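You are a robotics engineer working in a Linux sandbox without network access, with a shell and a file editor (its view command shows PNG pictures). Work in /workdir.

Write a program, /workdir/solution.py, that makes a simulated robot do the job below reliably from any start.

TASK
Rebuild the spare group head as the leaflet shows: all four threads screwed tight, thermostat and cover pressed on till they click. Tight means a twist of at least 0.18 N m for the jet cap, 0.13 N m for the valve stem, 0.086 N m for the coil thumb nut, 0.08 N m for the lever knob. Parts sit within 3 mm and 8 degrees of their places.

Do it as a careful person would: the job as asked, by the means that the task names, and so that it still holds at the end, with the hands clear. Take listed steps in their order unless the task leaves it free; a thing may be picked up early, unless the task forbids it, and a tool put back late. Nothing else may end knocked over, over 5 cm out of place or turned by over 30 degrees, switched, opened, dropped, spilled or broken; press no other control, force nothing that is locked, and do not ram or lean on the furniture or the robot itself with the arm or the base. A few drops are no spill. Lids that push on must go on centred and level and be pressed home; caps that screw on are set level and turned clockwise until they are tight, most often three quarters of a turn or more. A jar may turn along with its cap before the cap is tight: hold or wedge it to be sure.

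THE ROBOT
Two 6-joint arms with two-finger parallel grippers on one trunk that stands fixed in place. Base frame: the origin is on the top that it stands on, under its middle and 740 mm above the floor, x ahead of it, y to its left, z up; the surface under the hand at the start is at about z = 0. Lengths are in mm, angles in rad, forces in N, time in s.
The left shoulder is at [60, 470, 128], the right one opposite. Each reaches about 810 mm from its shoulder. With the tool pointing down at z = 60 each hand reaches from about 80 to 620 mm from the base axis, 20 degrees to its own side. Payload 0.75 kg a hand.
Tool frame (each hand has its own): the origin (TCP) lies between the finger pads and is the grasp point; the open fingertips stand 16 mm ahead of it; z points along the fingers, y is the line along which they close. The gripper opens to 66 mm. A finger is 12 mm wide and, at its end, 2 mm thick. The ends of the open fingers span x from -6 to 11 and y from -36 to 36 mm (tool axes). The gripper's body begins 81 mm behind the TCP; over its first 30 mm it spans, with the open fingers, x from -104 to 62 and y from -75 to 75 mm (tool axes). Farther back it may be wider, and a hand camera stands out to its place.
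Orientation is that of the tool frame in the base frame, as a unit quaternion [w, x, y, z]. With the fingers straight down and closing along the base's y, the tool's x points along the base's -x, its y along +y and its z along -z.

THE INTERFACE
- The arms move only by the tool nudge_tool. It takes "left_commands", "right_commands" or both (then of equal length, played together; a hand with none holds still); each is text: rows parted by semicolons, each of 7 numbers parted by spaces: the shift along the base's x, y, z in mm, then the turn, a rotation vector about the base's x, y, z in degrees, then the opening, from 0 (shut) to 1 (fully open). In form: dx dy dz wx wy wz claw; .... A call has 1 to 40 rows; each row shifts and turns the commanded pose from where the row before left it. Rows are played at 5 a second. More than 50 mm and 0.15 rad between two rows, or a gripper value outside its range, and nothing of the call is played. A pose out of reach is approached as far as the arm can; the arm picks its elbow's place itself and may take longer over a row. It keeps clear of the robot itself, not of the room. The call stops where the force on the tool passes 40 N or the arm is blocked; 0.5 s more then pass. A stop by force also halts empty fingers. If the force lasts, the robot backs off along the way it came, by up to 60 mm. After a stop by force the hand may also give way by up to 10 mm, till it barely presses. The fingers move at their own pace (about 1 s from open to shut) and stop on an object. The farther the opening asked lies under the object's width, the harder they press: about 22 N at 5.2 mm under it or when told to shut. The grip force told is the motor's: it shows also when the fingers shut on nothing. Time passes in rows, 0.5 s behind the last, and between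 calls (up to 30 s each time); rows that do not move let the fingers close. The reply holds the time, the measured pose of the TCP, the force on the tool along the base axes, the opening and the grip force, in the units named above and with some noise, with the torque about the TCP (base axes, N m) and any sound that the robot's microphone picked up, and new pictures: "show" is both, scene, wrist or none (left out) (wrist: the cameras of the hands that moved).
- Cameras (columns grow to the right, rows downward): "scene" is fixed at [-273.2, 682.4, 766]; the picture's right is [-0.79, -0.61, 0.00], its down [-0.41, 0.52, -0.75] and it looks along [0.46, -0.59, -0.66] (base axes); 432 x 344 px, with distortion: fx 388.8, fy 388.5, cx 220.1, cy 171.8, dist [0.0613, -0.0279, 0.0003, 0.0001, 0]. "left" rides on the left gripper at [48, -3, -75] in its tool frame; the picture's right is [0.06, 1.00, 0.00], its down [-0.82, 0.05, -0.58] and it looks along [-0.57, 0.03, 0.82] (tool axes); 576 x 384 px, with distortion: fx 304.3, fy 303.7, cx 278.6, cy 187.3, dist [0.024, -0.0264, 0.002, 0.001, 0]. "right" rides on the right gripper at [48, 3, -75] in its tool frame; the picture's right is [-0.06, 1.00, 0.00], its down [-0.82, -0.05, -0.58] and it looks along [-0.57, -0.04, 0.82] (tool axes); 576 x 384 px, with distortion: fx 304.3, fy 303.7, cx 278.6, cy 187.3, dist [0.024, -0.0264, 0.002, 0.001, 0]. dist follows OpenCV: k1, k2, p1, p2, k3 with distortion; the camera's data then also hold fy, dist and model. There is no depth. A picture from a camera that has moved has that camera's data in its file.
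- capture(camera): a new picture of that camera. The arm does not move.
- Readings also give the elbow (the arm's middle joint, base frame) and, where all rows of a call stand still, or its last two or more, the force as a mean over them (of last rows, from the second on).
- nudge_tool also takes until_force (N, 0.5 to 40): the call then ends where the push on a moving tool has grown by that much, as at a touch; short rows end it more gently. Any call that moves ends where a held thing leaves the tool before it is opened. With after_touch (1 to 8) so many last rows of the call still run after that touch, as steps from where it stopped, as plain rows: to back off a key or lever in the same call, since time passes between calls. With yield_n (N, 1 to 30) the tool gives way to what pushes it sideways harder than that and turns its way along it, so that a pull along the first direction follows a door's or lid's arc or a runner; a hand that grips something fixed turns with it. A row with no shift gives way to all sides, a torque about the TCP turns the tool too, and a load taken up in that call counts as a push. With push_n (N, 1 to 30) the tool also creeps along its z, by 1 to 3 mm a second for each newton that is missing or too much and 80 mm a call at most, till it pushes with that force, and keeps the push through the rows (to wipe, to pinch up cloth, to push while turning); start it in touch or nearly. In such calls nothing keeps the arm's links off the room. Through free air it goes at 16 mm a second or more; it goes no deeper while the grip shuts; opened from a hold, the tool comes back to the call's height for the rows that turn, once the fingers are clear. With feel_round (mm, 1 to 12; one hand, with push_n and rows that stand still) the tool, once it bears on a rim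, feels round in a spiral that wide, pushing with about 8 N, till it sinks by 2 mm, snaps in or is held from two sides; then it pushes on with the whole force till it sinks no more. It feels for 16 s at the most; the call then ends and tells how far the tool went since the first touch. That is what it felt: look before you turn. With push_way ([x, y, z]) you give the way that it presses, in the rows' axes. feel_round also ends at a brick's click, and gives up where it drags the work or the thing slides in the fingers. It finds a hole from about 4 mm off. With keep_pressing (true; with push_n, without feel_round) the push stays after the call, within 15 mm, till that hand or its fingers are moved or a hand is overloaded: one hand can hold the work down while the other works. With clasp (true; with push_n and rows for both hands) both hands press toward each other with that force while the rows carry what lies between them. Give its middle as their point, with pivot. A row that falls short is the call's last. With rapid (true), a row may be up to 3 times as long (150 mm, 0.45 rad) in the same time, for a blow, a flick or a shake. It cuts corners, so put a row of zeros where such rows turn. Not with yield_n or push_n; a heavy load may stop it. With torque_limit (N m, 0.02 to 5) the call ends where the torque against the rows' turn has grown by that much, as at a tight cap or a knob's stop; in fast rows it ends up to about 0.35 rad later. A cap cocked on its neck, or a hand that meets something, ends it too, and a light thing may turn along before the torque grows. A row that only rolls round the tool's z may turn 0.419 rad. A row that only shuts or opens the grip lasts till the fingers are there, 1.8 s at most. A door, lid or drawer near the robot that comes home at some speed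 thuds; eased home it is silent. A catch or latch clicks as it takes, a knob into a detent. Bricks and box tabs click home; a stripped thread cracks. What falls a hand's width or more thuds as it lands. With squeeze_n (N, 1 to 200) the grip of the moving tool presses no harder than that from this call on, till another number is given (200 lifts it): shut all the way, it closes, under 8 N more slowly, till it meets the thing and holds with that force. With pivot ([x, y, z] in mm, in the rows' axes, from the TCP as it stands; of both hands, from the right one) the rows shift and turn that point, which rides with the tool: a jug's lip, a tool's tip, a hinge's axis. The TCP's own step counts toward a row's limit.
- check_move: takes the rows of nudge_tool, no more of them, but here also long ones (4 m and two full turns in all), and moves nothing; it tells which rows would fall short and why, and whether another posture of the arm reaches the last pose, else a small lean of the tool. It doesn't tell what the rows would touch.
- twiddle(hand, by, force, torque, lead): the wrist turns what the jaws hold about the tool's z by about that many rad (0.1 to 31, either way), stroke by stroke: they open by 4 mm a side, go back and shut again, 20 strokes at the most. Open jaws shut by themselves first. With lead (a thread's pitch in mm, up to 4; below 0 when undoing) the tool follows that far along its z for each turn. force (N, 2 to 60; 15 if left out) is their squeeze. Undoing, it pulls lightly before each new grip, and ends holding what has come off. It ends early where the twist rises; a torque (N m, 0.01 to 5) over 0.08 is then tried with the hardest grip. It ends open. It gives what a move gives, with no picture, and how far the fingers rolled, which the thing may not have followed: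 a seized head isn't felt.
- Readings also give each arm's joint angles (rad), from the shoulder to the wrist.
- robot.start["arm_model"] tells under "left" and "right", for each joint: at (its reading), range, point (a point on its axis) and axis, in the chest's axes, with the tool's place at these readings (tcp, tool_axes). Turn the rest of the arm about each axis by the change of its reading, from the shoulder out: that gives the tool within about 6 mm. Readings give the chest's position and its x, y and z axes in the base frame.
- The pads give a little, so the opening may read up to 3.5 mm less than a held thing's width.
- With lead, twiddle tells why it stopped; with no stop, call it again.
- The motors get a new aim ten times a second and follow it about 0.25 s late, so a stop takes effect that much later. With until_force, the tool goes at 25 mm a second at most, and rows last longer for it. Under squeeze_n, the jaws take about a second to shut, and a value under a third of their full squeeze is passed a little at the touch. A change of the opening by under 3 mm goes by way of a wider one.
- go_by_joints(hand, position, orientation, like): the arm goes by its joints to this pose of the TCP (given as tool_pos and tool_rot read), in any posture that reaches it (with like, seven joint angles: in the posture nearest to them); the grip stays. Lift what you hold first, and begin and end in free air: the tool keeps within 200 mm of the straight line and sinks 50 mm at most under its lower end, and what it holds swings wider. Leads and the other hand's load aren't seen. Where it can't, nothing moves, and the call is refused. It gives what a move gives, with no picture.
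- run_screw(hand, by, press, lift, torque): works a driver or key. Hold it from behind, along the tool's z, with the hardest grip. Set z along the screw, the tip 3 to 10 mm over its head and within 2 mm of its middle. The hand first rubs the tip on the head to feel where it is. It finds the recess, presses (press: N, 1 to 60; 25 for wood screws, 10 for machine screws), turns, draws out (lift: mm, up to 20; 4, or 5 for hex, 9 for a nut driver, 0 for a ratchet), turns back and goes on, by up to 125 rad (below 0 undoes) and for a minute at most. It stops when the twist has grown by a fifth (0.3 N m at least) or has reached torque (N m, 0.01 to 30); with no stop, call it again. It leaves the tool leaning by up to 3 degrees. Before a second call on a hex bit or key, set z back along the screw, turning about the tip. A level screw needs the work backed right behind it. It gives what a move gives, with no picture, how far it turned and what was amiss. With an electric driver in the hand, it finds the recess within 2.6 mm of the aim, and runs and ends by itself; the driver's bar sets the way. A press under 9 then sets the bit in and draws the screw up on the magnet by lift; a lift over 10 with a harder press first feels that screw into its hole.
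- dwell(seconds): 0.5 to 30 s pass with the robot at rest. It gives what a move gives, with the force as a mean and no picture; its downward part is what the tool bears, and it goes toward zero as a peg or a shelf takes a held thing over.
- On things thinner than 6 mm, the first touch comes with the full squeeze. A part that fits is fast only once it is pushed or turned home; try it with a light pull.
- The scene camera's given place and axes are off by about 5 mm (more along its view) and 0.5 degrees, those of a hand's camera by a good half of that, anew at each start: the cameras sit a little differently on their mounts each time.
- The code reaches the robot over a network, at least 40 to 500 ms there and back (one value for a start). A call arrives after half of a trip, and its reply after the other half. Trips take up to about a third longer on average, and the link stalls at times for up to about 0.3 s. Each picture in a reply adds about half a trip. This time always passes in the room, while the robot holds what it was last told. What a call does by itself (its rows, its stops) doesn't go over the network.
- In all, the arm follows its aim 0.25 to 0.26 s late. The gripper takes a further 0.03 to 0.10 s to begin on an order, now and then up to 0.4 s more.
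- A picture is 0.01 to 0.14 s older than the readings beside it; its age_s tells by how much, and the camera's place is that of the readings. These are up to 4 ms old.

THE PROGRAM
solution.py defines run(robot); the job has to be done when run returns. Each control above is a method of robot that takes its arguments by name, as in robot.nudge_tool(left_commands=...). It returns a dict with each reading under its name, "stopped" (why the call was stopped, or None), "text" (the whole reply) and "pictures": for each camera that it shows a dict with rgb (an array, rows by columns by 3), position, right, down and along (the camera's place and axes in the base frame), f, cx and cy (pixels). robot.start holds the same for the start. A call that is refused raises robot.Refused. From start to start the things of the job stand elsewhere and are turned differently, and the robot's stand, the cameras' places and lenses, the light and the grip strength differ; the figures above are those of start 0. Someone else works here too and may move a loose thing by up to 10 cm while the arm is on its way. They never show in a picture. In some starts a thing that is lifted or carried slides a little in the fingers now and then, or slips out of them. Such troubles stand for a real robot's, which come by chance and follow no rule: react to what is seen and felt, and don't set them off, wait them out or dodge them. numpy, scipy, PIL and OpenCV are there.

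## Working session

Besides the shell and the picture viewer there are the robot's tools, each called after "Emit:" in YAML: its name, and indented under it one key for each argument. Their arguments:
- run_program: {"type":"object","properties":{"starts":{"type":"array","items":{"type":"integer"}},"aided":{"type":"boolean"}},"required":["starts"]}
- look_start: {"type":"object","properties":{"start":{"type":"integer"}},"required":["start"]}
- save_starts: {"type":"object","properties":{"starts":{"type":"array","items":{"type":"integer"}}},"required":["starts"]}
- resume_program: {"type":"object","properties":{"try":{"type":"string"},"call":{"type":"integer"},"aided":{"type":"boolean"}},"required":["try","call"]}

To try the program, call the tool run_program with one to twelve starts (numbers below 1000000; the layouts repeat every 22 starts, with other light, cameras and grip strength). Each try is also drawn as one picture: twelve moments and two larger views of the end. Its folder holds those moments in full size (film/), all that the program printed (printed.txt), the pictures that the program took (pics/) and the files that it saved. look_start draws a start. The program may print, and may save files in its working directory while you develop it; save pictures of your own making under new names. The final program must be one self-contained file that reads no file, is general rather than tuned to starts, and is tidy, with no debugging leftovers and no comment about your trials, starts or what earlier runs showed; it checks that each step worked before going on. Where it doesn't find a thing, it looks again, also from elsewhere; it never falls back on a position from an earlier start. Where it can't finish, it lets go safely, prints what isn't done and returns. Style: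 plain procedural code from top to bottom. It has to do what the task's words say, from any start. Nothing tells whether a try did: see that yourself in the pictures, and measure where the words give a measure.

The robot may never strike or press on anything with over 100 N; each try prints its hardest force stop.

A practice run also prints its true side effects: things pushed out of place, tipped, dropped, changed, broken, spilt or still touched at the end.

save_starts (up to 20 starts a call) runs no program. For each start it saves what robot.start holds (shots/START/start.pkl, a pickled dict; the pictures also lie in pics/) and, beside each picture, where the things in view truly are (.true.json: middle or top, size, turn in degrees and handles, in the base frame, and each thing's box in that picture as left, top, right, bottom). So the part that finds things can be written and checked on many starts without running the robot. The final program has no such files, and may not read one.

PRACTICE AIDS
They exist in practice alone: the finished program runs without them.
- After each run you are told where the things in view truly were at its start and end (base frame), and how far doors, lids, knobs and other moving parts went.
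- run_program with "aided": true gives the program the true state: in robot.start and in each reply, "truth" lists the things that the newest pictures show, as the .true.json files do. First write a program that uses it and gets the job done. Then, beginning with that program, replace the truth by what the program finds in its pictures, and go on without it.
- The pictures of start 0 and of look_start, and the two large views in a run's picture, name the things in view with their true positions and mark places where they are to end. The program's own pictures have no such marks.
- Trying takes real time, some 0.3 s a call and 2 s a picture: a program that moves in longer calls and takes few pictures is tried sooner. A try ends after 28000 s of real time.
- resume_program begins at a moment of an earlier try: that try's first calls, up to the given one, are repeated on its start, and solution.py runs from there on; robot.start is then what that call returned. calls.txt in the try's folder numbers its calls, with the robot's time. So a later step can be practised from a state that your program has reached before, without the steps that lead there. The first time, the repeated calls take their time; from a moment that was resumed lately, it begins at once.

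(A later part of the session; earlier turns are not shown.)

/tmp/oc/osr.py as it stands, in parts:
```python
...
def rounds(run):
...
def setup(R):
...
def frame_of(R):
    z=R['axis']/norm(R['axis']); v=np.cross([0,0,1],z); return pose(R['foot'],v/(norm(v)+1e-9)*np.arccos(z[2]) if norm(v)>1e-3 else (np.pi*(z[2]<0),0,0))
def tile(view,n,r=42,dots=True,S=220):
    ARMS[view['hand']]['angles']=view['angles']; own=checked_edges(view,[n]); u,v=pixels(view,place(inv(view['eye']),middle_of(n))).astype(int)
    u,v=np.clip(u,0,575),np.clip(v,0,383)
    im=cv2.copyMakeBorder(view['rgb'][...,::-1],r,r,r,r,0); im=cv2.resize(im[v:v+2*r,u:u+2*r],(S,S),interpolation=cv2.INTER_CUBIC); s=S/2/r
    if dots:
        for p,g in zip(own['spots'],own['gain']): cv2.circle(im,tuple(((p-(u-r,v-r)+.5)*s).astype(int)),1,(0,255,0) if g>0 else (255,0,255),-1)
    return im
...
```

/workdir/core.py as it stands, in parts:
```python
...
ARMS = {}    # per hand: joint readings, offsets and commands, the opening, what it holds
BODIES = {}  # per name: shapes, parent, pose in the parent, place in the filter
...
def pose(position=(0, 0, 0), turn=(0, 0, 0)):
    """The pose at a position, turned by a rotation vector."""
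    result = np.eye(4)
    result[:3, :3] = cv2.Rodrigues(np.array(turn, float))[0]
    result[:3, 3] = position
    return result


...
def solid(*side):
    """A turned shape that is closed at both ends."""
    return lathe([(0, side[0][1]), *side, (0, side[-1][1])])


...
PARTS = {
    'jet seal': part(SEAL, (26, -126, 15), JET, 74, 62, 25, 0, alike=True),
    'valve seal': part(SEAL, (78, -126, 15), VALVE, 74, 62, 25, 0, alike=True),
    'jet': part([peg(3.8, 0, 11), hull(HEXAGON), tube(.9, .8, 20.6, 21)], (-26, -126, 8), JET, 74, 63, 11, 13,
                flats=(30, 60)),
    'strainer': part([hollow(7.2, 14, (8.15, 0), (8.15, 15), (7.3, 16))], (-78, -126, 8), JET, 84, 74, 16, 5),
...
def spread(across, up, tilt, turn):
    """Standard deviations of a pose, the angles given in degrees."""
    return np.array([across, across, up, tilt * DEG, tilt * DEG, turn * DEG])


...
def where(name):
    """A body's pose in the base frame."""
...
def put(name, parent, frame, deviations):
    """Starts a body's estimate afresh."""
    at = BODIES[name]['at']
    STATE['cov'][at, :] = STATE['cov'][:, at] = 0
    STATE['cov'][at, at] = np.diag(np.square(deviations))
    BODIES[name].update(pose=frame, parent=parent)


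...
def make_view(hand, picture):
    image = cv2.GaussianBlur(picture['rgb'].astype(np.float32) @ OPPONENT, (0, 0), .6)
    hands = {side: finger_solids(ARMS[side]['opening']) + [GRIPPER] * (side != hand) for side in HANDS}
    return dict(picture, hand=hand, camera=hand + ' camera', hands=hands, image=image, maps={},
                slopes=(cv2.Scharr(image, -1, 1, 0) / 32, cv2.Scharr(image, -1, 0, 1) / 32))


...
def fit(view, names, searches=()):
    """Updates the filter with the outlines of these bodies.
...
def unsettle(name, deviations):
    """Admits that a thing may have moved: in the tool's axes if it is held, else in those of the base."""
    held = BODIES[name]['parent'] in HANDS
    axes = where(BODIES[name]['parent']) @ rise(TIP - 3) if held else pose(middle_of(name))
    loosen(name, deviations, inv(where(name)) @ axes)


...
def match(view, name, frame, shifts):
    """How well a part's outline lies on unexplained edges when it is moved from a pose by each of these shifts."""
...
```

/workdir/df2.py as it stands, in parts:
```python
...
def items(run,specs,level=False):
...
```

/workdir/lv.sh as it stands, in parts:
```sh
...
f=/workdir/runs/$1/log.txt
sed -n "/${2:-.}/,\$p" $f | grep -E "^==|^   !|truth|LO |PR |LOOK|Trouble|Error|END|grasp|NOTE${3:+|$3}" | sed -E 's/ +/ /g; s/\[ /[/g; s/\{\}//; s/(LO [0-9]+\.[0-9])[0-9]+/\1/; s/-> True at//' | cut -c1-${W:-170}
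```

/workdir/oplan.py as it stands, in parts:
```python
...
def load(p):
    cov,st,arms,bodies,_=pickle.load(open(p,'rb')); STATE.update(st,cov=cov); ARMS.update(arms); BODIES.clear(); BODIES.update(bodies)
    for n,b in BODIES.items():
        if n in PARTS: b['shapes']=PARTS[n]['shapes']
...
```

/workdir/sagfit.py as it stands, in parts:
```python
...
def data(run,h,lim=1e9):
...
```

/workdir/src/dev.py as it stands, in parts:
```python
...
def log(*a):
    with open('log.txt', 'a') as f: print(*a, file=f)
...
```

```bash
cd /workdir && cat > endz2.py <<'E'
import glob,re,collections,numpy as np
for d in sorted(glob.glob('runs/018*')+glob.glob('runs/02[2-9]*')):
    L=open(d+'/log.txt').read().split('\n')
    for i,l in enumerate(L):
        m=re.match(r'  \d+ \w st t\d+ z(\S+) err +(\S+) +(\S+) +(\S+) rot',l)
        if m: last=[float(x) for x in m.groups()]; ll=l
        m=re.match(r'== release \w+ ([a-z ]+?)  call',l)
        if m and last[3]>3.6 and m.group(1) not in('jacket','cover'):
            t=[x for x in L[i:i+9] if 'truth' in x or 'shows' in x]
            print(d[5:],m.group(1),last[1:],ll.split('lead')[1][7:],' '.join(re.sub(r' +',' ',x)[:75] for x in t[:2]))
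E
python3 endz2.py
```

```text
018_start3 spring [0.94, -2.23, 3.61]  w9.7 F[-0.8, -0.3, 14.0]  truth valve spring [-26.04 -0.43 95. ] tilt 0 yaw -87.0 [88.0, 102.0] est 
018_start4 spring [0.22, 0.15, 4.58]  w9.7 F[0.7, -5.0, 2.2]  truth valve spring [-25.01 0.54 95. ] tilt 0 yaw -93.0 [88.0, 102.0] est [
018_start6 strainer [1.31, -2.48, 6.07]  w15.3 F[0.5, -5.8, 3.6]  truth mesh strainer [30.76 3.83 87. ] tilt 31 yaw -75.0 [74.0, 99.0] est [
022_start12 strainer [0.29, -1.38, 6.26]  w15.2 F[0.2, -4.2, 4.1]  truth mesh strainer [ 95.25 -12.42 18. ] tilt 0 yaw -92.0 [10.0, 26.0] est
022_start17 washer [1.12, -1.93, 7.05]  w19.6 F[-2.0, 2.3, 16.8]  truth thick washer [-24.99 0.77 114. ] tilt 0 yaw -100.0 [112.0, 116.0] es
022_start4 valve stem [0.33, -1.3, 4.09]  w25.6 F[0.0, 2.0, 12.5]  truth valve stem [-25.04 -0.46 100. ] tilt 0 yaw -89.0 [70.0, 130.0] est [
022_start5 jet seal [-0.36, 0.24, 3.83]  w24.8 F[-0.9, 0.2, 16.2]  truth red seal [29.2 -0.06 64. ] tilt 0 yaw -101.0 [62.0, 66.0] est [29.12
022_start5 valve stem [0.05, -1.31, 3.69]  w25.6 F[0.4, 2.3, 6.1]  truth valve stem [-24.93 0.63 100. ] tilt 0 yaw -102.0 [70.0, 130.0] est [
023_start51 washer [0.21, -0.36, 3.88]  w21.1 F[2.6, 1.5, 14.4]  truth thick washer [-26.18 -0.06 114. ] tilt 0 yaw 175.0 [112.0, 116.0] es  shows 0.59 (0.63)
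024_start59 strainer [0.5, -2.52, 8.53]  w14.1 F[-1.0, 1.7, 20.1]  truth mesh strainer [31.04 -0.26 92. ] tilt 180 yaw 12.0 [84.0, 100.0] est  shows 0.00 LOOSE 0.34 [ 0.11 -1.31 9.11 -4.3 0.54 -0.01]
024_start59 strainer [0.1, -1.99, 7.15]  w14.7 F[-0.3, -1.2, 15.8]  truth mesh strainer [30.04 -0.16 92. ] tilt 180 yaw 7.0 [84.0, 100.0] est   shows 0.08 (0.16)
024_start69 valve stem [3.89, -1.29, 6.43]  w15.3 F[1.5, 1.3, 7.8]  truth valve stem [-18.1 26.31 91. ] tilt 52 yaw -174.0 [60.0, 121.0] est [  shows -0.22 (-0.13)
024_start69 coil [-2.01, -4.12, 11.47]  w29.6 F[-0.6, 1.1, 19.3]  truth solenoid coil [-94.49 -12.05 21. ] tilt 79 yaw 135.0 [0.0, 41.0] est  shows -0.35 (-0.34)
```

```bash
cd /workdir && sed -n '/== bring probe call 2[01]/,/did not get/p' <(sed -E 's/ +/ /g; s/\[ /[/g' runs/024_start62/log.txt) | cut -c1-150 | head -24; grep -h "did not get round" runs/01[8]*/log.txt runs/02[2-4]*/log.txt | cut -c1-70; echo; sed -n '/== release left spring/,/does not show/p' <(sed -E 's/ +/ /g; s/\[ /[/g' runs/024_start61/log.txt) | cut -c1-150 | head; sed -n '/== release left strainer/,/DONE/p' <(sed -E 's/ +/ /g; s/\[ /[/g' runs/024_start66/log.txt) | grep -E "truth|shows|^==|##" | cut -c1-150 | head -20
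```

```text
== bring probe call 208 t 741
 grasp none left 6
 grasp turn 165 lean 90 checks 1 swing 67
== pick left probe call 208 t 741
 209 l TR t776 z34.7 err 0.07 0.89 1.04 rot -0.1 0.3 0.5 lead +++0-- w42.5 F[0.3, -0.2, 2.0]
 LOOK 88 call 209 probe 0.77/112
 shows 0.40 (0.43)
 210 l st t778 z19.9 err -0.50 -0.10 -0.42 rot -0.1 -0.2 0.1 lead +++00- w22.7 F[0.2, 0.0, 1.4]
 211 l st t780 z4.9 err -0.79 0.19 2.49 rot -0.2 0.3 -0.6 lead 0++0-0 w22.3 F[0.1, 2.4, 7.9]
 212 l st t781 z4.6 err -0.57 -2.11 2.56 rot -1.1 -0.0 -0.0 lead +++--+ w22.3 F[-1.1, 5.9, 17.0]
 213 l st t782 z13.6 err -0.91 3.48 -2.67 rot 0.3 -0.2 1.2 lead 0-00+- w22.6 F[0.6, -1.8, -1.0]
 214 l st t784 z4.9 err -0.47 -1.01 2.33 rot -0.7 -0.1 0.7 lead 0+-000 w22.2 F[-1.3, 6.5, 12.4]
 215 l st t785 z4.6 err 0.53 -2.67 3.02 rot -0.8 -0.2 0.4 lead -+000- w22.4 F[-3.4, 7.5, 12.5]
 216 l st t786 z13.6 err 0.11 0.38 -3.09 rot 0.2 0.2 -0.0 lead --0++- w22.4 F[0.3, -1.1, -1.8]
 217 l st t788 z4.9 err 0.63 -0.68 2.74 rot -0.3 0.0 -0.0 lead ++0--+ w22.3 F[0.2, 4.3, 12.4]
 218 l st t789 z4.6 err 0.87 -1.37 2.78 rot -0.5 -0.2 0.2 lead ++0+0- w22.4 F[-1.8, 7.9, 16.8]
 219 l st t790 z13.6 err 1.25 0.84 -5.22 rot 0.5 0.3 -0.2 lead 0-00++ w22.8 F[0.5, -2.5, -1.1]
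 220 l st t791 z4.9 err 1.03 -0.35 2.77 rot -0.2 -0.0 -0.3 lead ++00-+ w22.3 F[0.2, 6.4, 14.0]
 221 l st t793 z4.6 err 0.68 -1.88 2.79 rot -0.5 -0.1 -0.2 lead 0+0+0- w22.3 F[2.8, 5.3, 14.1]
 222 l st t794 z13.6 err -1.31 1.19 -5.76 rot 0.8 0.1 -0.0 lead 0-0-++ w22.4 F[1.0, -2.4, -1.4]
## Trouble: the fingers did not get round the probe call 222 t794
## Trouble: the fingers did not get round the valve stem  call 316 t70
## Trouble: the fingers did not get round the probe  call 222 t794
## Trouble: the fingers did not get round the probe  call 247 t920
## Trouble: the fingers did not get round the valve stem  call 226 t12
## Trouble: the fingers did not get round the valve stem  call 251 t14
## Trouble: the fingers did not get round the valve stem  call 277 t15

== release left spring call 86 t 400
 87 fingers 16.6 -> 16.5 F0.0
 88 l st t403 z114.4 err 0.17 0.57 -0.65 rot 0.2 0.1 0.1 lead 0--0+0 w16.5 F[-0.4, -0.6, -2.7]
 89 fingers 60.0 -> 60.1 F0.0
 LOOK 56 call 89 head 0.72/693 plunger 0.43/46 spring 0.61/66
 truth valve spring [-24.99 0.77 95. ] tilt 0 yaw -70.0 [88.0, 102.0] est [-25.14 0.58 94.97] {}
 shows 0.15 LOOSE 0.35 [-1.47 -2.02 1.55 -10.98 8.98 0.52]
## Trouble: the spring does not show in its place call 89 t404
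== release left strainer call 111 t 832
 truth mesh strainer [32. 1. 82.] tilt 0 yaw -96.0 [74.0, 90.0] est [30.88 0.6 83.48] {}
 shows -0.01 LOOSE 0.34 [5.8 1.72 -0.75 7.97 -19. -0.14]
## Trouble: the strainer does not show in its place call 114 t836
== let_go strainer call 114 t 836
== find strainer call 118 t 841
 truth mesh strainer [32. 1. 82.] tilt 0 yaw -96.0 [74.0, 90.0] est [20.01 -107.91 81.94] {}
 truth mesh strainer [32. 1. 82.] tilt 0 yaw -96.0 [74.0, 90.0] est [19.95 -108.04 81.94] {}
 truth mesh strainer [32. 1. 82.] tilt 0 yaw -96.0 [74.0, 90.0] est [20.03 -108. 81.95] {}
 truth mesh strainer [32. 1. 82.] tilt 0 yaw -96.0 [74.0, 90.0] est [31.18 2.03 81.24] {}
 truth mesh strainer [32. 1. 82.] tilt 0 yaw -96.0 [74.0, 90.0] est [31.19 2. 81.2 ] {}
 truth mesh strainer [32. 1. 82.] tilt 0 yaw -96.0 [74.0, 90.0] est [31.18 2.04 81.26] {}
== bring strainer call 126 t 899
== pick left strainer call 127 t 932
 shows 0.31 (0.31)
== insert left strainer call 132 t 943
 truth mesh strainer [31. 2. 115.] tilt 0 yaw -97.0 [107.0, 123.0] est [30.98 2.2 115.07] {}
 shows 0.00 (0.02)
 truth mesh strainer [30. 1. 100.] tilt 0 yaw -97.0 [92.0, 109.0] est [29.95 1.79 100.33] {}
 shows 0.02 (0.01)
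```

```bash
cd /workdir && cat oplan.py ocover.py; cat dim3.py | head -50
```

```text
# offline: costs of plans for a part lying at the clearing / anywhere, with the earlier parts in the head
import pickle,sys,glob,core,time; from core import *
np.set_printoptions(suppress=True,precision=0,linewidth=200)
def load(p):
    cov,st,arms,bodies,_=pickle.load(open(p,'rb')); STATE.update(st,cov=cov); ARMS.update(arms); BODIES.clear(); BODIES.update(bodies)
    for n,b in BODIES.items():
        if n in PARTS: b['shapes']=PARTS[n]['shapes']
def upto(name):
    for n in PARTS:
        if n==name: break
        put(n,'head',pose((*PARTS[n]['socket'],PARTS[n]['seat'])),np.full(6,1e-4))
core.reachable=lambda h,tools: all(posture(h,t)[2]>.65 for t in tools)
LOG=[]
def fake(tag):
    def f(hand,name,*a):
        LOG.append((tag,hand,a)); 
        if tag=='down': put(name,None,a[0],np.full(6,1e-4))
    return f
core.pick=fake('pick'); core.insert=fake('ins'); core.release=fake('rel'); core.set_down=fake('down'); core.use=lambda h:0
REST={'valve stem':99,'lever knob':84,'jet':90,'plunger':90,'first heater':90,'second heater':90,'probe':90}
def solve_it(name,frame):
    put(name,None,frame,np.full(6,1e-4)); out=[]
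    for _ in range(4):
        LOG.clear()
        try: bring(name)
        except Unfinished: return out+['X']
        g=LOG[0][2][0]; out.append('%s%s%.0f'%(LOG[0][1][0],LOG[1][0][0],np.arccos(-g[2,2])/DEG))
        if LOG[1][0]=='ins': return out
        f=where(name); t=tilt(f)/DEG
        if t>20: z=f[:3,2]; m=middle_of(name); put(name,None,pose((*m[:2],floor_under(m[None])[0]))@resting(name,REST.get(name,90)*DEG,np.arctan2(z[1],z[0]),0),np.full(6,1e-4))
    return out+['LOOP']
if __name__=='__main__':
    for run in sys.argv[1].split(','):
      for name in [n for n in PARTS if any(a in n for a in sys.argv[2:])]:
        load(sorted(glob.glob('runs/%s/ck*.pkl'%run))[0]); upto(name); spot=place(where('mat'),(-40,115,8)); res=[]
        for side in(-80,80): res.append('-'.join(solve_it(name,pose(spot)@resting(name,REST.get(name,90)*DEG,outward('left',spot)+side*DEG,0))))
        print(run,name,res,flush=True)
from oplan import *
import collections
rng=np.random.default_rng(int(sys.argv[1])); runs=['023_start%d'%k for k in range(44,56)]
for name in list(PARTS)[int(sys.argv[1])::2]:
    if name in('valve seal','second heater') or sys.argv[3:] and not any(a in name for a in sys.argv[3:]): continue
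    res=collections.defaultdict(list); bad=[]
    for k in range(int(sys.argv[2])):
        load(sorted(glob.glob('runs/%s/ck*.pkl'%runs[k%12]))[0]); upto(name); a=middle_of(name); b=home(name,0)[:3,3]; things=obstacles(name)
        slant=[0,REST.get(name,90),REST.get(name,90),180][k%4]
        if TOP[name]<5 or name=='cover': slant=[0,20][k%2]
        if slant==180 and PARTS[name].get('alike'): slant=0
        while 1:
            p=a+(b-a)*rng.uniform(.2,1.1)+rng.normal(size=3)*35; p[2]=floor_under(p[None])[0]; f=pose(p)@resting(name,slant*DEG,rng.uniform(0,7),0); c=place(f,CORNERS[name]); c=np.r_[c,(c+c.mean(0))/2,[c.mean(0)]]
            if np.ptp(floor_under(c))==0 and not ((cdist(c[:,:2],things[:,:2])<things[:,2])&(c[:,2:]+.5<things[:,3])).any(): break
        r=solve_it(name,f); res[slant].append(r)
        if r[-1] in('X','LOOP'): bad.append((slant,place(inv(where('head')),p).round().astype(int).tolist(),'-'.join(r)))
    print('%-13s'%name,*['%d: %s'%(s,''.join('X' if x[-1]=='X' else 'L' if x[-1]=='LOOP' else str(len(x)) for x in r)) for s,r in res.items()],str(bad).replace(', ',','),flush=True)
import ofind,core,glob,sys
from core import *
np.set_printoptions(suppress=True,precision=2)
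def spring(R,r,H,n=4):
    z=np.linspace(0,H,2*n); return [tube(R,r,a,b) for a,b in zip(z[::2],z[1::2])]
M={'probe':(lambda r,h,R,H,b:[solid((r-.6,0),(r,1.5),(r,h)),solid((R-b,h),(R,h+1.5),(R,H-1.5),(R-b,H))],[2.6,21,6.35,37.8,.4]),
 'heater':(lambda r,h,R,H,b:[solid((r-.6,0),(r,1.5),(r,h)),solid((R-b,h),(R,h+1.5),(R,H-1.5),(R-b,H))],[3.5,21,6.95,37,.4]),
 'plunger':(lambda R,b:[solid((R-b,0),(R,1.5),(R,23.9),(5.2,25.9),(2.8,25.9),(2.8,31.3),(1.75,32.5))],[5.9,.3]),
 'cap':(lambda r,R:[hollow(r,25,(R,0),(R,28.3),(11.6,30))],[10,13.3]),
 'jet':(lambda r,h:[peg(r,0,h),hull([(x,y,z if z>15 else h) for x,y,z in HEXAGON]),tube(.9,.8,20.6,21)],[4,11]),
 'spring':(lambda R,r,H:spring(R,r,H,5),[4.95,4,13])}
for key in sys.argv[1:]:
    make,x=M[key]; x=np.array(x,float); data=[]
    for p in glob.glob('runs/021_start*/drop_*%s.pkl'%key):
        D=ofind.load(p); n=D['name']
        if D.get('truth',{}).get('tilt',0)<45: continue
        PARTS[n]['shapes']=make(*x); V=[]; ref=core.refine
        def refine(name,views,*a): V[:]=views; return ref(name,views,*a)
        core.refine=refine; ofind.feed(D['near']); q=search_round(D['hand'],n,np.array(D['truth']['centre'],float),True); core.refine=ref
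        print(p,round(q,2),np.array(ofind.err(D)))
        data.append((n,list(V),where(n),STATE['cov'].copy(),{a:dict(b,shapes=b['shapes'] if a in(n,'mat') else []) for a,b in BODIES.items()},{h:dict(a) for h,a in ARMS.items()}))
    def score(shapes):
        out=[]
        for n,V,f,cov,B,A in data:
            BODIES.update({a:dict(b) for a,b in B.items()}); ARMS.update({h:dict(a) for h,a in A.items()}); STATE['cov']=cov.copy(); BODIES[n]['shapes']=shapes
            put(n,None,f,np.full(6,1e-4)); unsettle(n,spread(.5,.5,2,2))
            for v in V+V: ARMS['left']['angles']=v['angles']; r=fit(v,[n]); out.append(r[n][0])
        return np.mean(np.reshape(out,(-1,6))[:,3:],1)
    print(key,'start',score(make(*x))); best=score(make(*x)).mean()
    for step in(.3,.15):
        for i in range(len(x)):
            for sg in(1,-1):
                k=0
                while k<4:
                    y=x.copy(); y[i]+=sg*step*(2 if x[i]>12 else 1); s=score(make(*y)).mean()
                    if s<=best+.001: break
                    x,best=y,s; k+=1
                if k: break
    print(key,x,score(make(*x)),flush=True)
```

```bash
cd /workdir && cat > crops.py <<'E'
# crops.py RUN:look:name ... -> v/a.png : crop round a part in logged looks (plain and with model)
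import sys,pickle,osr; from osr import *
def one(run,k,n,r=40,S=300):
    f='runs/%s/look%03d.pkl'%(run,k); D=pickle.load(open(f,'rb')); h=D['view']['hand']
    V=setup(dict(files=[f],absent=set(),name=n,hand=h,centre=np.zeros(3))); BODIES[n].update(shapes=PARTS[n]['shapes']); ARMS[h]['opening']=D['opening']
    return np.hstack([tile(V[0],n,r,d,S) for d in (0,1)])
if __name__=='__main__':
    T=[one(a.split(':')[0],int(a.split(':')[1]),[n for n in PARTS if n.endswith(a.split(':')[2])][0],int(a.split(':')[3]) if a.count(':')>2 else 40) for a in sys.argv[1:]]
    T+=[0*T[0]]*(len(T)%2); cv2.imwrite('v/a.png',np.vstack([np.hstack(T[i:i+2]) for i in range(0,len(T),2)]))
E
grep -n -A12 "== pick left thermostat" runs/024_start62/log.txt | grep -E "LOOK|==" | head -8; grep -A8 "== insert left thermostat" runs/024_start68/log.txt | grep LOOK | head -3
```

```text
163:== pick left thermostat  call 55  t 287
165- LOOK 40 call 56 mat 0.65/81 thermostat 0.65/86
173-== insert left thermostat  call 62  t 305
225:== pick left thermostat  call 76  t 382
227- LOOK 53 call 77 thermostat 0.65/87
233-== insert left thermostat  call 81  t 424
235- LOOK 54 call 82 head 0.56/362 thermostat 0.44/64 [ 3.42 -0.03 25.18] [-9.66  0.15]
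260:== pick left thermostat  call 96  t 453
 LOOK 54 call 79 head 0.58/495 thermostat 0.69/62 [ 1.41  0.03 25.44] [ 0.67 -0.06]
 LOOK 55 call 80 head 0.54/516 thermostat 0.72/62 [ 1.35  0.02 25.56] [ 0.69 -0.07]
```

```bash
cd /workdir && export OPENBLAS_NUM_THREADS=1 && python3 crops.py 024_start62:40:thermostat:50 024_start62:53:thermostat:50 024_start62:54:thermostat:50 024_start68:54:thermostat:50
```

```text
(no output)
```

View /workdir/v/a.png

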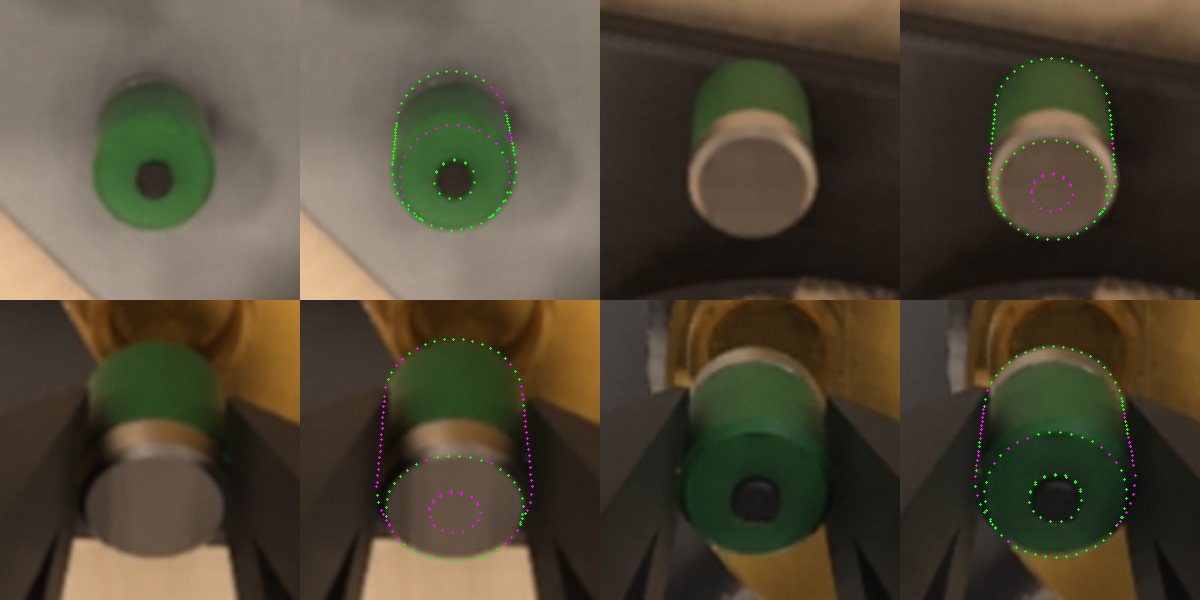

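```bash
cd /workdir && export OPENBLAS_NUM_THREADS=1 && cat > dim4.py <<'E'
import osr; from osr import *
n='thermostat'
make=lambda r0,c,R,h,R2,h2,r2,H:[solid((r0,0),(R,c),(R,h)),solid((R2,h),(R2,h2),(r2,H),(2.6,H),(2.6,H+.3))]
x=np.array([6.8,1.5,8,4.5,8,18.5,7.2,20.1]); data=[]
def keep(V,flip):
    f=where(n)@(pose((0,0,20.2),(np.pi,0,0)) if flip else np.eye(4))
    data.append((V,f,{a:dict(b) for a,b in BODIES.items()},{h:dict(a) for h,a in ARMS.items()}))
for run,flip in(('024_start62',1),('024_start68',0)):
    R=[r for r in rounds(run) if r['name']==n and r['near']][0]; V=setup(R); put(n,None,frame_of(R),np.full(6,1e-4)); keep(V,flip)
for run,k,flip in(('024_start62',40,0),('024_start62',53,1),('024_start62',54,1),('024_start62',55,1),('024_start68',54,0),('024_start68',55,0)):
    f='runs/%s/look%03d.pkl'%(run,k); D=pickle.load(open(f,'rb')); V=setup(dict(files=[f],absent=set(),name=n,hand='left',centre=np.zeros(3))); ARMS['left']['opening']=D['opening']; V=[dict(V[0],hands=make_view('left',D['view'])['hands'])]; keep(V,flip)
def score(shapes):
    out=[]
    for V,f,B,A in data:
        BODIES.update({a:dict(b) for a,b in B.items()}); ARMS.update({h:dict(a) for h,a in A.items()}); BODIES[n]['shapes']=shapes
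        put(n,None,f,np.full(6,1e-4)); unsettle(n,spread(1,1,1.5,2)); q=[]
        for v in V+V: ARMS['left']['angles']=v['angles']; q.append(fit(v,[n])[n][0])
        out.append(np.mean(q[len(V):]))
    return np.array(out)
print('old',score(PARTS[n]['shapes']),'\nnew',score(make(*x))); best=score(make(*x)).mean()
for step in(.3,.15):
    for i in range(len(x)):
        for sg in(1,-1):
            k=0
            while k<4:
                y=x.copy(); y[i]+=sg*step*(2 if i in(1,3,5) else 1); s=score(make(*y)).mean()
                if s<=best+.001: break
                x,best=y,s; k+=1
            if k: break
print(x,score(make(*x)))
E
timeout 550 python3 dim4.py
```

```text
old [0.63 0.71 0.74 0.84 0.49 0.64 0.75 0.76] 
new [0.62 0.76 0.74 0.82 0.61 0.61 0.76 0.76]
[ 7.4  1.5  8.   5.1  8.  18.5  7.2 19.8] [0.62 0.76 0.74 0.84 0.65 0.67 0.8  0.79]
```

```bash
cd /workdir && for f in runs/018*/log.txt runs/022*/log.txt; do echo -n "$(echo $f | cut -d/ -f2 | sed s/_start/s/): "; grep -E "^== (bring|insert)" $f | grep insert | sed -E 's/== insert \w+ //; s/  call.*//' | uniq -c | awk '$1>1{$1=$1; printf "%s; ", $0}'; done; echo; cat > att.py <<'E'
import glob,re,collections,sys,numpy as np
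S=collections.defaultdict(list)
for d in sorted(sum((glob.glob('runs/%s*'%a) for a in sys.argv[1:]),[])):
    cur=None
    for l in open(d+'/log.txt'):
        m=re.match(r'== (\w+) \w+ ([a-z ]+?)  call',l)
        if m: cur=m.group(2) if m.group(1)=='insert' else None; cur and S[cur].append(0)
        if cur and ' LO ' in l: S[cur][-1]+=1
for n,v in S.items(): print('%-14s'%n,''.join(map(str,sorted(v))))
E
python3 att.py 018 022 023 024
```

```text
018s0: 018s1: 018s10: 2 spring; 018s11: 2 thermostat; 018s2: 2 strainer; 2 thermostat; 018s3: 2 strainer; 2 spring; 018s4: 2 strainer; 2 spring; 5 lever knob; 018s5: 2 strainer; 2 spring; 018s6: 2 jet cap; 018s7: 2 jet; 018s8: 018s9: 022s10: 022s12: 2 plunger; 022s13: 2 thermostat; 2 coil; 2 thumb nut; 022s14: 2 lever knob; 022s15: 2 cover; 022s16: 022s17: 022s18: 4 plunger; 022s19: 2 thermostat; 022s4: 022s5: 8 second heater; 022s8: 
jet seal       0011111111111111111112222224
valve seal     0011111111111111111111111223
jet            000011111111111111111111111111112
strainer       00001111111111111111111111111122222378
jet cap        0000011111111111111111111111135
plunger        000000000111111111111111111111111112
spring         0000011111111111111111111111111222222
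valve stem     00000000011111111111111111111111111111
first heater   00000111111111111111111111111113
second heater  00000000111111111111111111111
thermostat     0000001111111111111111111111122222222346
probe          0000011111111111111111111111222
coil           00000011111111111111111111111111122
washer         00000011111111111111111111111112223333
thumb nut      00011111111111111111111115
jacket         00011111111111111111111111
lever knob     0000000001111111111111111111111113355
cover          00001111111111111111111111
```

```bash
cd /workdir && for r in 022_start13 022_start19 018_start11; do echo "--- $r"; sed -n '/== insert left thermostat/,/== bring probe/p' <(sed -E 's/ +/ /g; s/\[ /[/g' runs/$r/log.txt) | grep -E "^==|PR |LO |!|truth|shows|##" | sed -E 's/-> True at//; s/(LO [0-9]+\.[0-9])[0-9]+/\1/; s/truth safety thermostat/T/' | cut -c1-125 | sed -n '1,16p'; done
```

```text
--- 022_start13
== insert left thermostat call 299 t 521
 T [17.32 -41.4 99. ] tilt 0 yaw -96.0 [89.0, 109.0] est [17.04 -41.36 98.78] {}
 T [18.1 -39.31 85. ] tilt 0 yaw -96.0 [75.0, 95.0] est [17.34 -39.64 85.2 ] {}
 304 l LO 10.8 t532  [0.53 0.83 66.24] tilt [0.37 -0.05] 0++0+0 w14.5 F[-0.1, -0.1, 5.2]
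 305 l PR 4 t533  [0.97 0.85 63.65] tilt [0.26 0.04] 0++++0 w14.5 F[1.4, -4.1, 3.4]
 ! 306 nudge_tool {} None | heard: snap
== release left thermostat call 307 t 535
 ! 308 nudge_tool {} None | heard: pop
 T [17.79 -36.33 72. ] tilt 0 yaw -96.0 [62.0, 82.0] est [16.52 -37.1 73.42] {}
== bring thermostat call 310 t 539
== pick left thermostat call 310 t 539
 T [17.79 -36.33 72. ] tilt 0 yaw -96.0 [62.0, 82.0] est [16.45 -37.02 73.25] {}
 ! 314 nudge_tool {'squeeze_n': 200} None | heard: snap
 ! 315 nudge_tool {} None | heard: pop
== insert left thermostat call 315 t 552
 T [18.99 -38.21 99. ] tilt 1 yaw -96.0 [88.0, 109.0] est [17.92 -38.26 99.6 ] {}
--- 022_start19
== insert left thermostat call 318 t 559
 T [17.43 -36.46 100. ] tilt 1 yaw -97.0 [89.0, 110.0] est [17.57 -36.75 99.51] {}
 T [16.44 -36.58 86. ] tilt 1 yaw -97.0 [76.0, 96.0] est [16.48 -36.73 86.08] {}
 326 l LO 11.0 t573  [-0.72 -0.44 67.61] tilt [0.62 -0.14] ++0000 w14.4 F[0.0, 1.5, 9.5]
 327 l PR 4 t574  [-0.71 -0.69 67.5 ] tilt [0.61 0. ] ++++-0 w14.4 F[1.2, -2.9, 14.4]
 T [15.69 -38.69 78. ] tilt 1 yaw -98.0 [67.0, 88.0] est [15.54 -38.99 77.65] {}
 T [16.44 -36.58 83. ] tilt 1 yaw -97.0 [73.0, 93.0] est [16.02 -36.75 83.64] {}
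 335 l LO 12.7 t585  [0.65 0.87 66.16] tilt [0.63 0.05] -+000+ w14.4 F[-0.5, 4.4, -0.7]
 336 l PR 4 t586  [1.69 1.02 64.77] tilt [0.48 0.03] 0+++00 w14.4 F[-0.1, 1.0, 0.3]
 ! 338 nudge_tool {} None | heard: snap
 338 l PR 8 t589  [1.63 0.95 62.02] tilt [0.74 0.12] 0+++-0 w14.4 F[0.9, 5.4, 8.6]
 ! 339 nudge_tool {} None | heard: pop
== release left thermostat call 339 t 590
 T [17.55 -37.46 72. ] tilt 0 yaw -97.0 [62.0, 82.0] est [16.85 -36.9 73.53] {}
== bring thermostat call 342 t 593
== pick left thermostat call 342 t 593
--- 018_start11
== insert left thermostat call 272 t 557
 T [18.7 -38.64 99. ] tilt 1 yaw -100.0 [88.0, 109.0] est [16.91 -38.28 98.46] {}
 T [16.56 -38. 84. ] tilt 0 yaw -100.0 [74.0, 94.0] est [15.12 -37.64 83.69] {}
 279 l LO 9.5 t570  [-0.37 0.47 66.15] tilt [0.63 0.21] -+00+0 w14.4 F[-1.1, -0.2, 3.8]
 280 l PR 4 t571  [-0.06 0.3 65.8 ] tilt [0.51 0.38] 0++0++ w14.4 F[-0.1, -3.2, 5.0]
 T [17.55 -37.83 76. ] tilt 0 yaw -100.0 [66.0, 86.0] est [16.07 -37.52 75.83] {}
 T [16.56 -38. 86. ] tilt 1 yaw -100.0 [75.0, 96.0] est [15.35 -37.75 85.45] {}
 289 l LO 14.6 t583  [0.82 0.64 63.32] tilt [0.42 0.39] -+-0+0 w14.4 F[-0.9, 0.1, 0.3]
 ! 290 nudge_tool {} None | heard: snap
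== release left thermostat call 291 t 585
 T [18.53 -37.65 72. ] tilt 0 yaw -100.0 [62.0, 82.0] est [16.96 -37.42 71.9 ] {}
== bring thermostat call 294 t 588
== pick left thermostat call 294 t 588
 T [18.53 -37.65 72. ] tilt 0 yaw -100.0 [62.0, 82.0] est [16.61 -36.57 74.02] {}
 ! 299 nudge_tool {} None | heard: pop
== insert left thermostat call 299 t 603
```

```bash
cd /workdir && for f in runs/017*/log.txt runs/018*/log.txt runs/02[234]*/log.txt; do awk '/^== /{cur=$2" "$(NF-4)} /heard:/{match($0,/heard: [a-z, ]+/); print cur" | "substr($0,RSTART,RLENGTH)}' $f; done | sort | uniq -c | sort -k3,3 -k1,1nr | awk '{$1=$1; printf "%s;  ", $0}'
```

```text
3 insert cap | heard: thud;  1 insert cap | heard: thud, thud;  4 insert coil | heard: thud;  34 insert cover | heard: snap;  3 insert cover | heard: thud;  5 insert heater | heard: thud;  2 insert jacket | heard: thud;  3 insert jet | heard: thud;  5 insert knob | heard: thud;  3 insert nut | heard: thud;  4 insert plunger | heard: thud;  5 insert probe | heard: thud;  2 insert seal | heard: thud;  5 insert spring | heard: thud;  7 insert stem | heard: thud;  3 insert strainer | heard: thud;  41 insert thermostat | heard: snap;  5 pick thermostat | heard: pop;  3 pick thermostat | heard: snap;  2 insert thermostat | heard: thud;  2 release thermostat | heard: pop;  1 insert thermostat | heard: pop;  5 insert washer | heard: thud;  
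```

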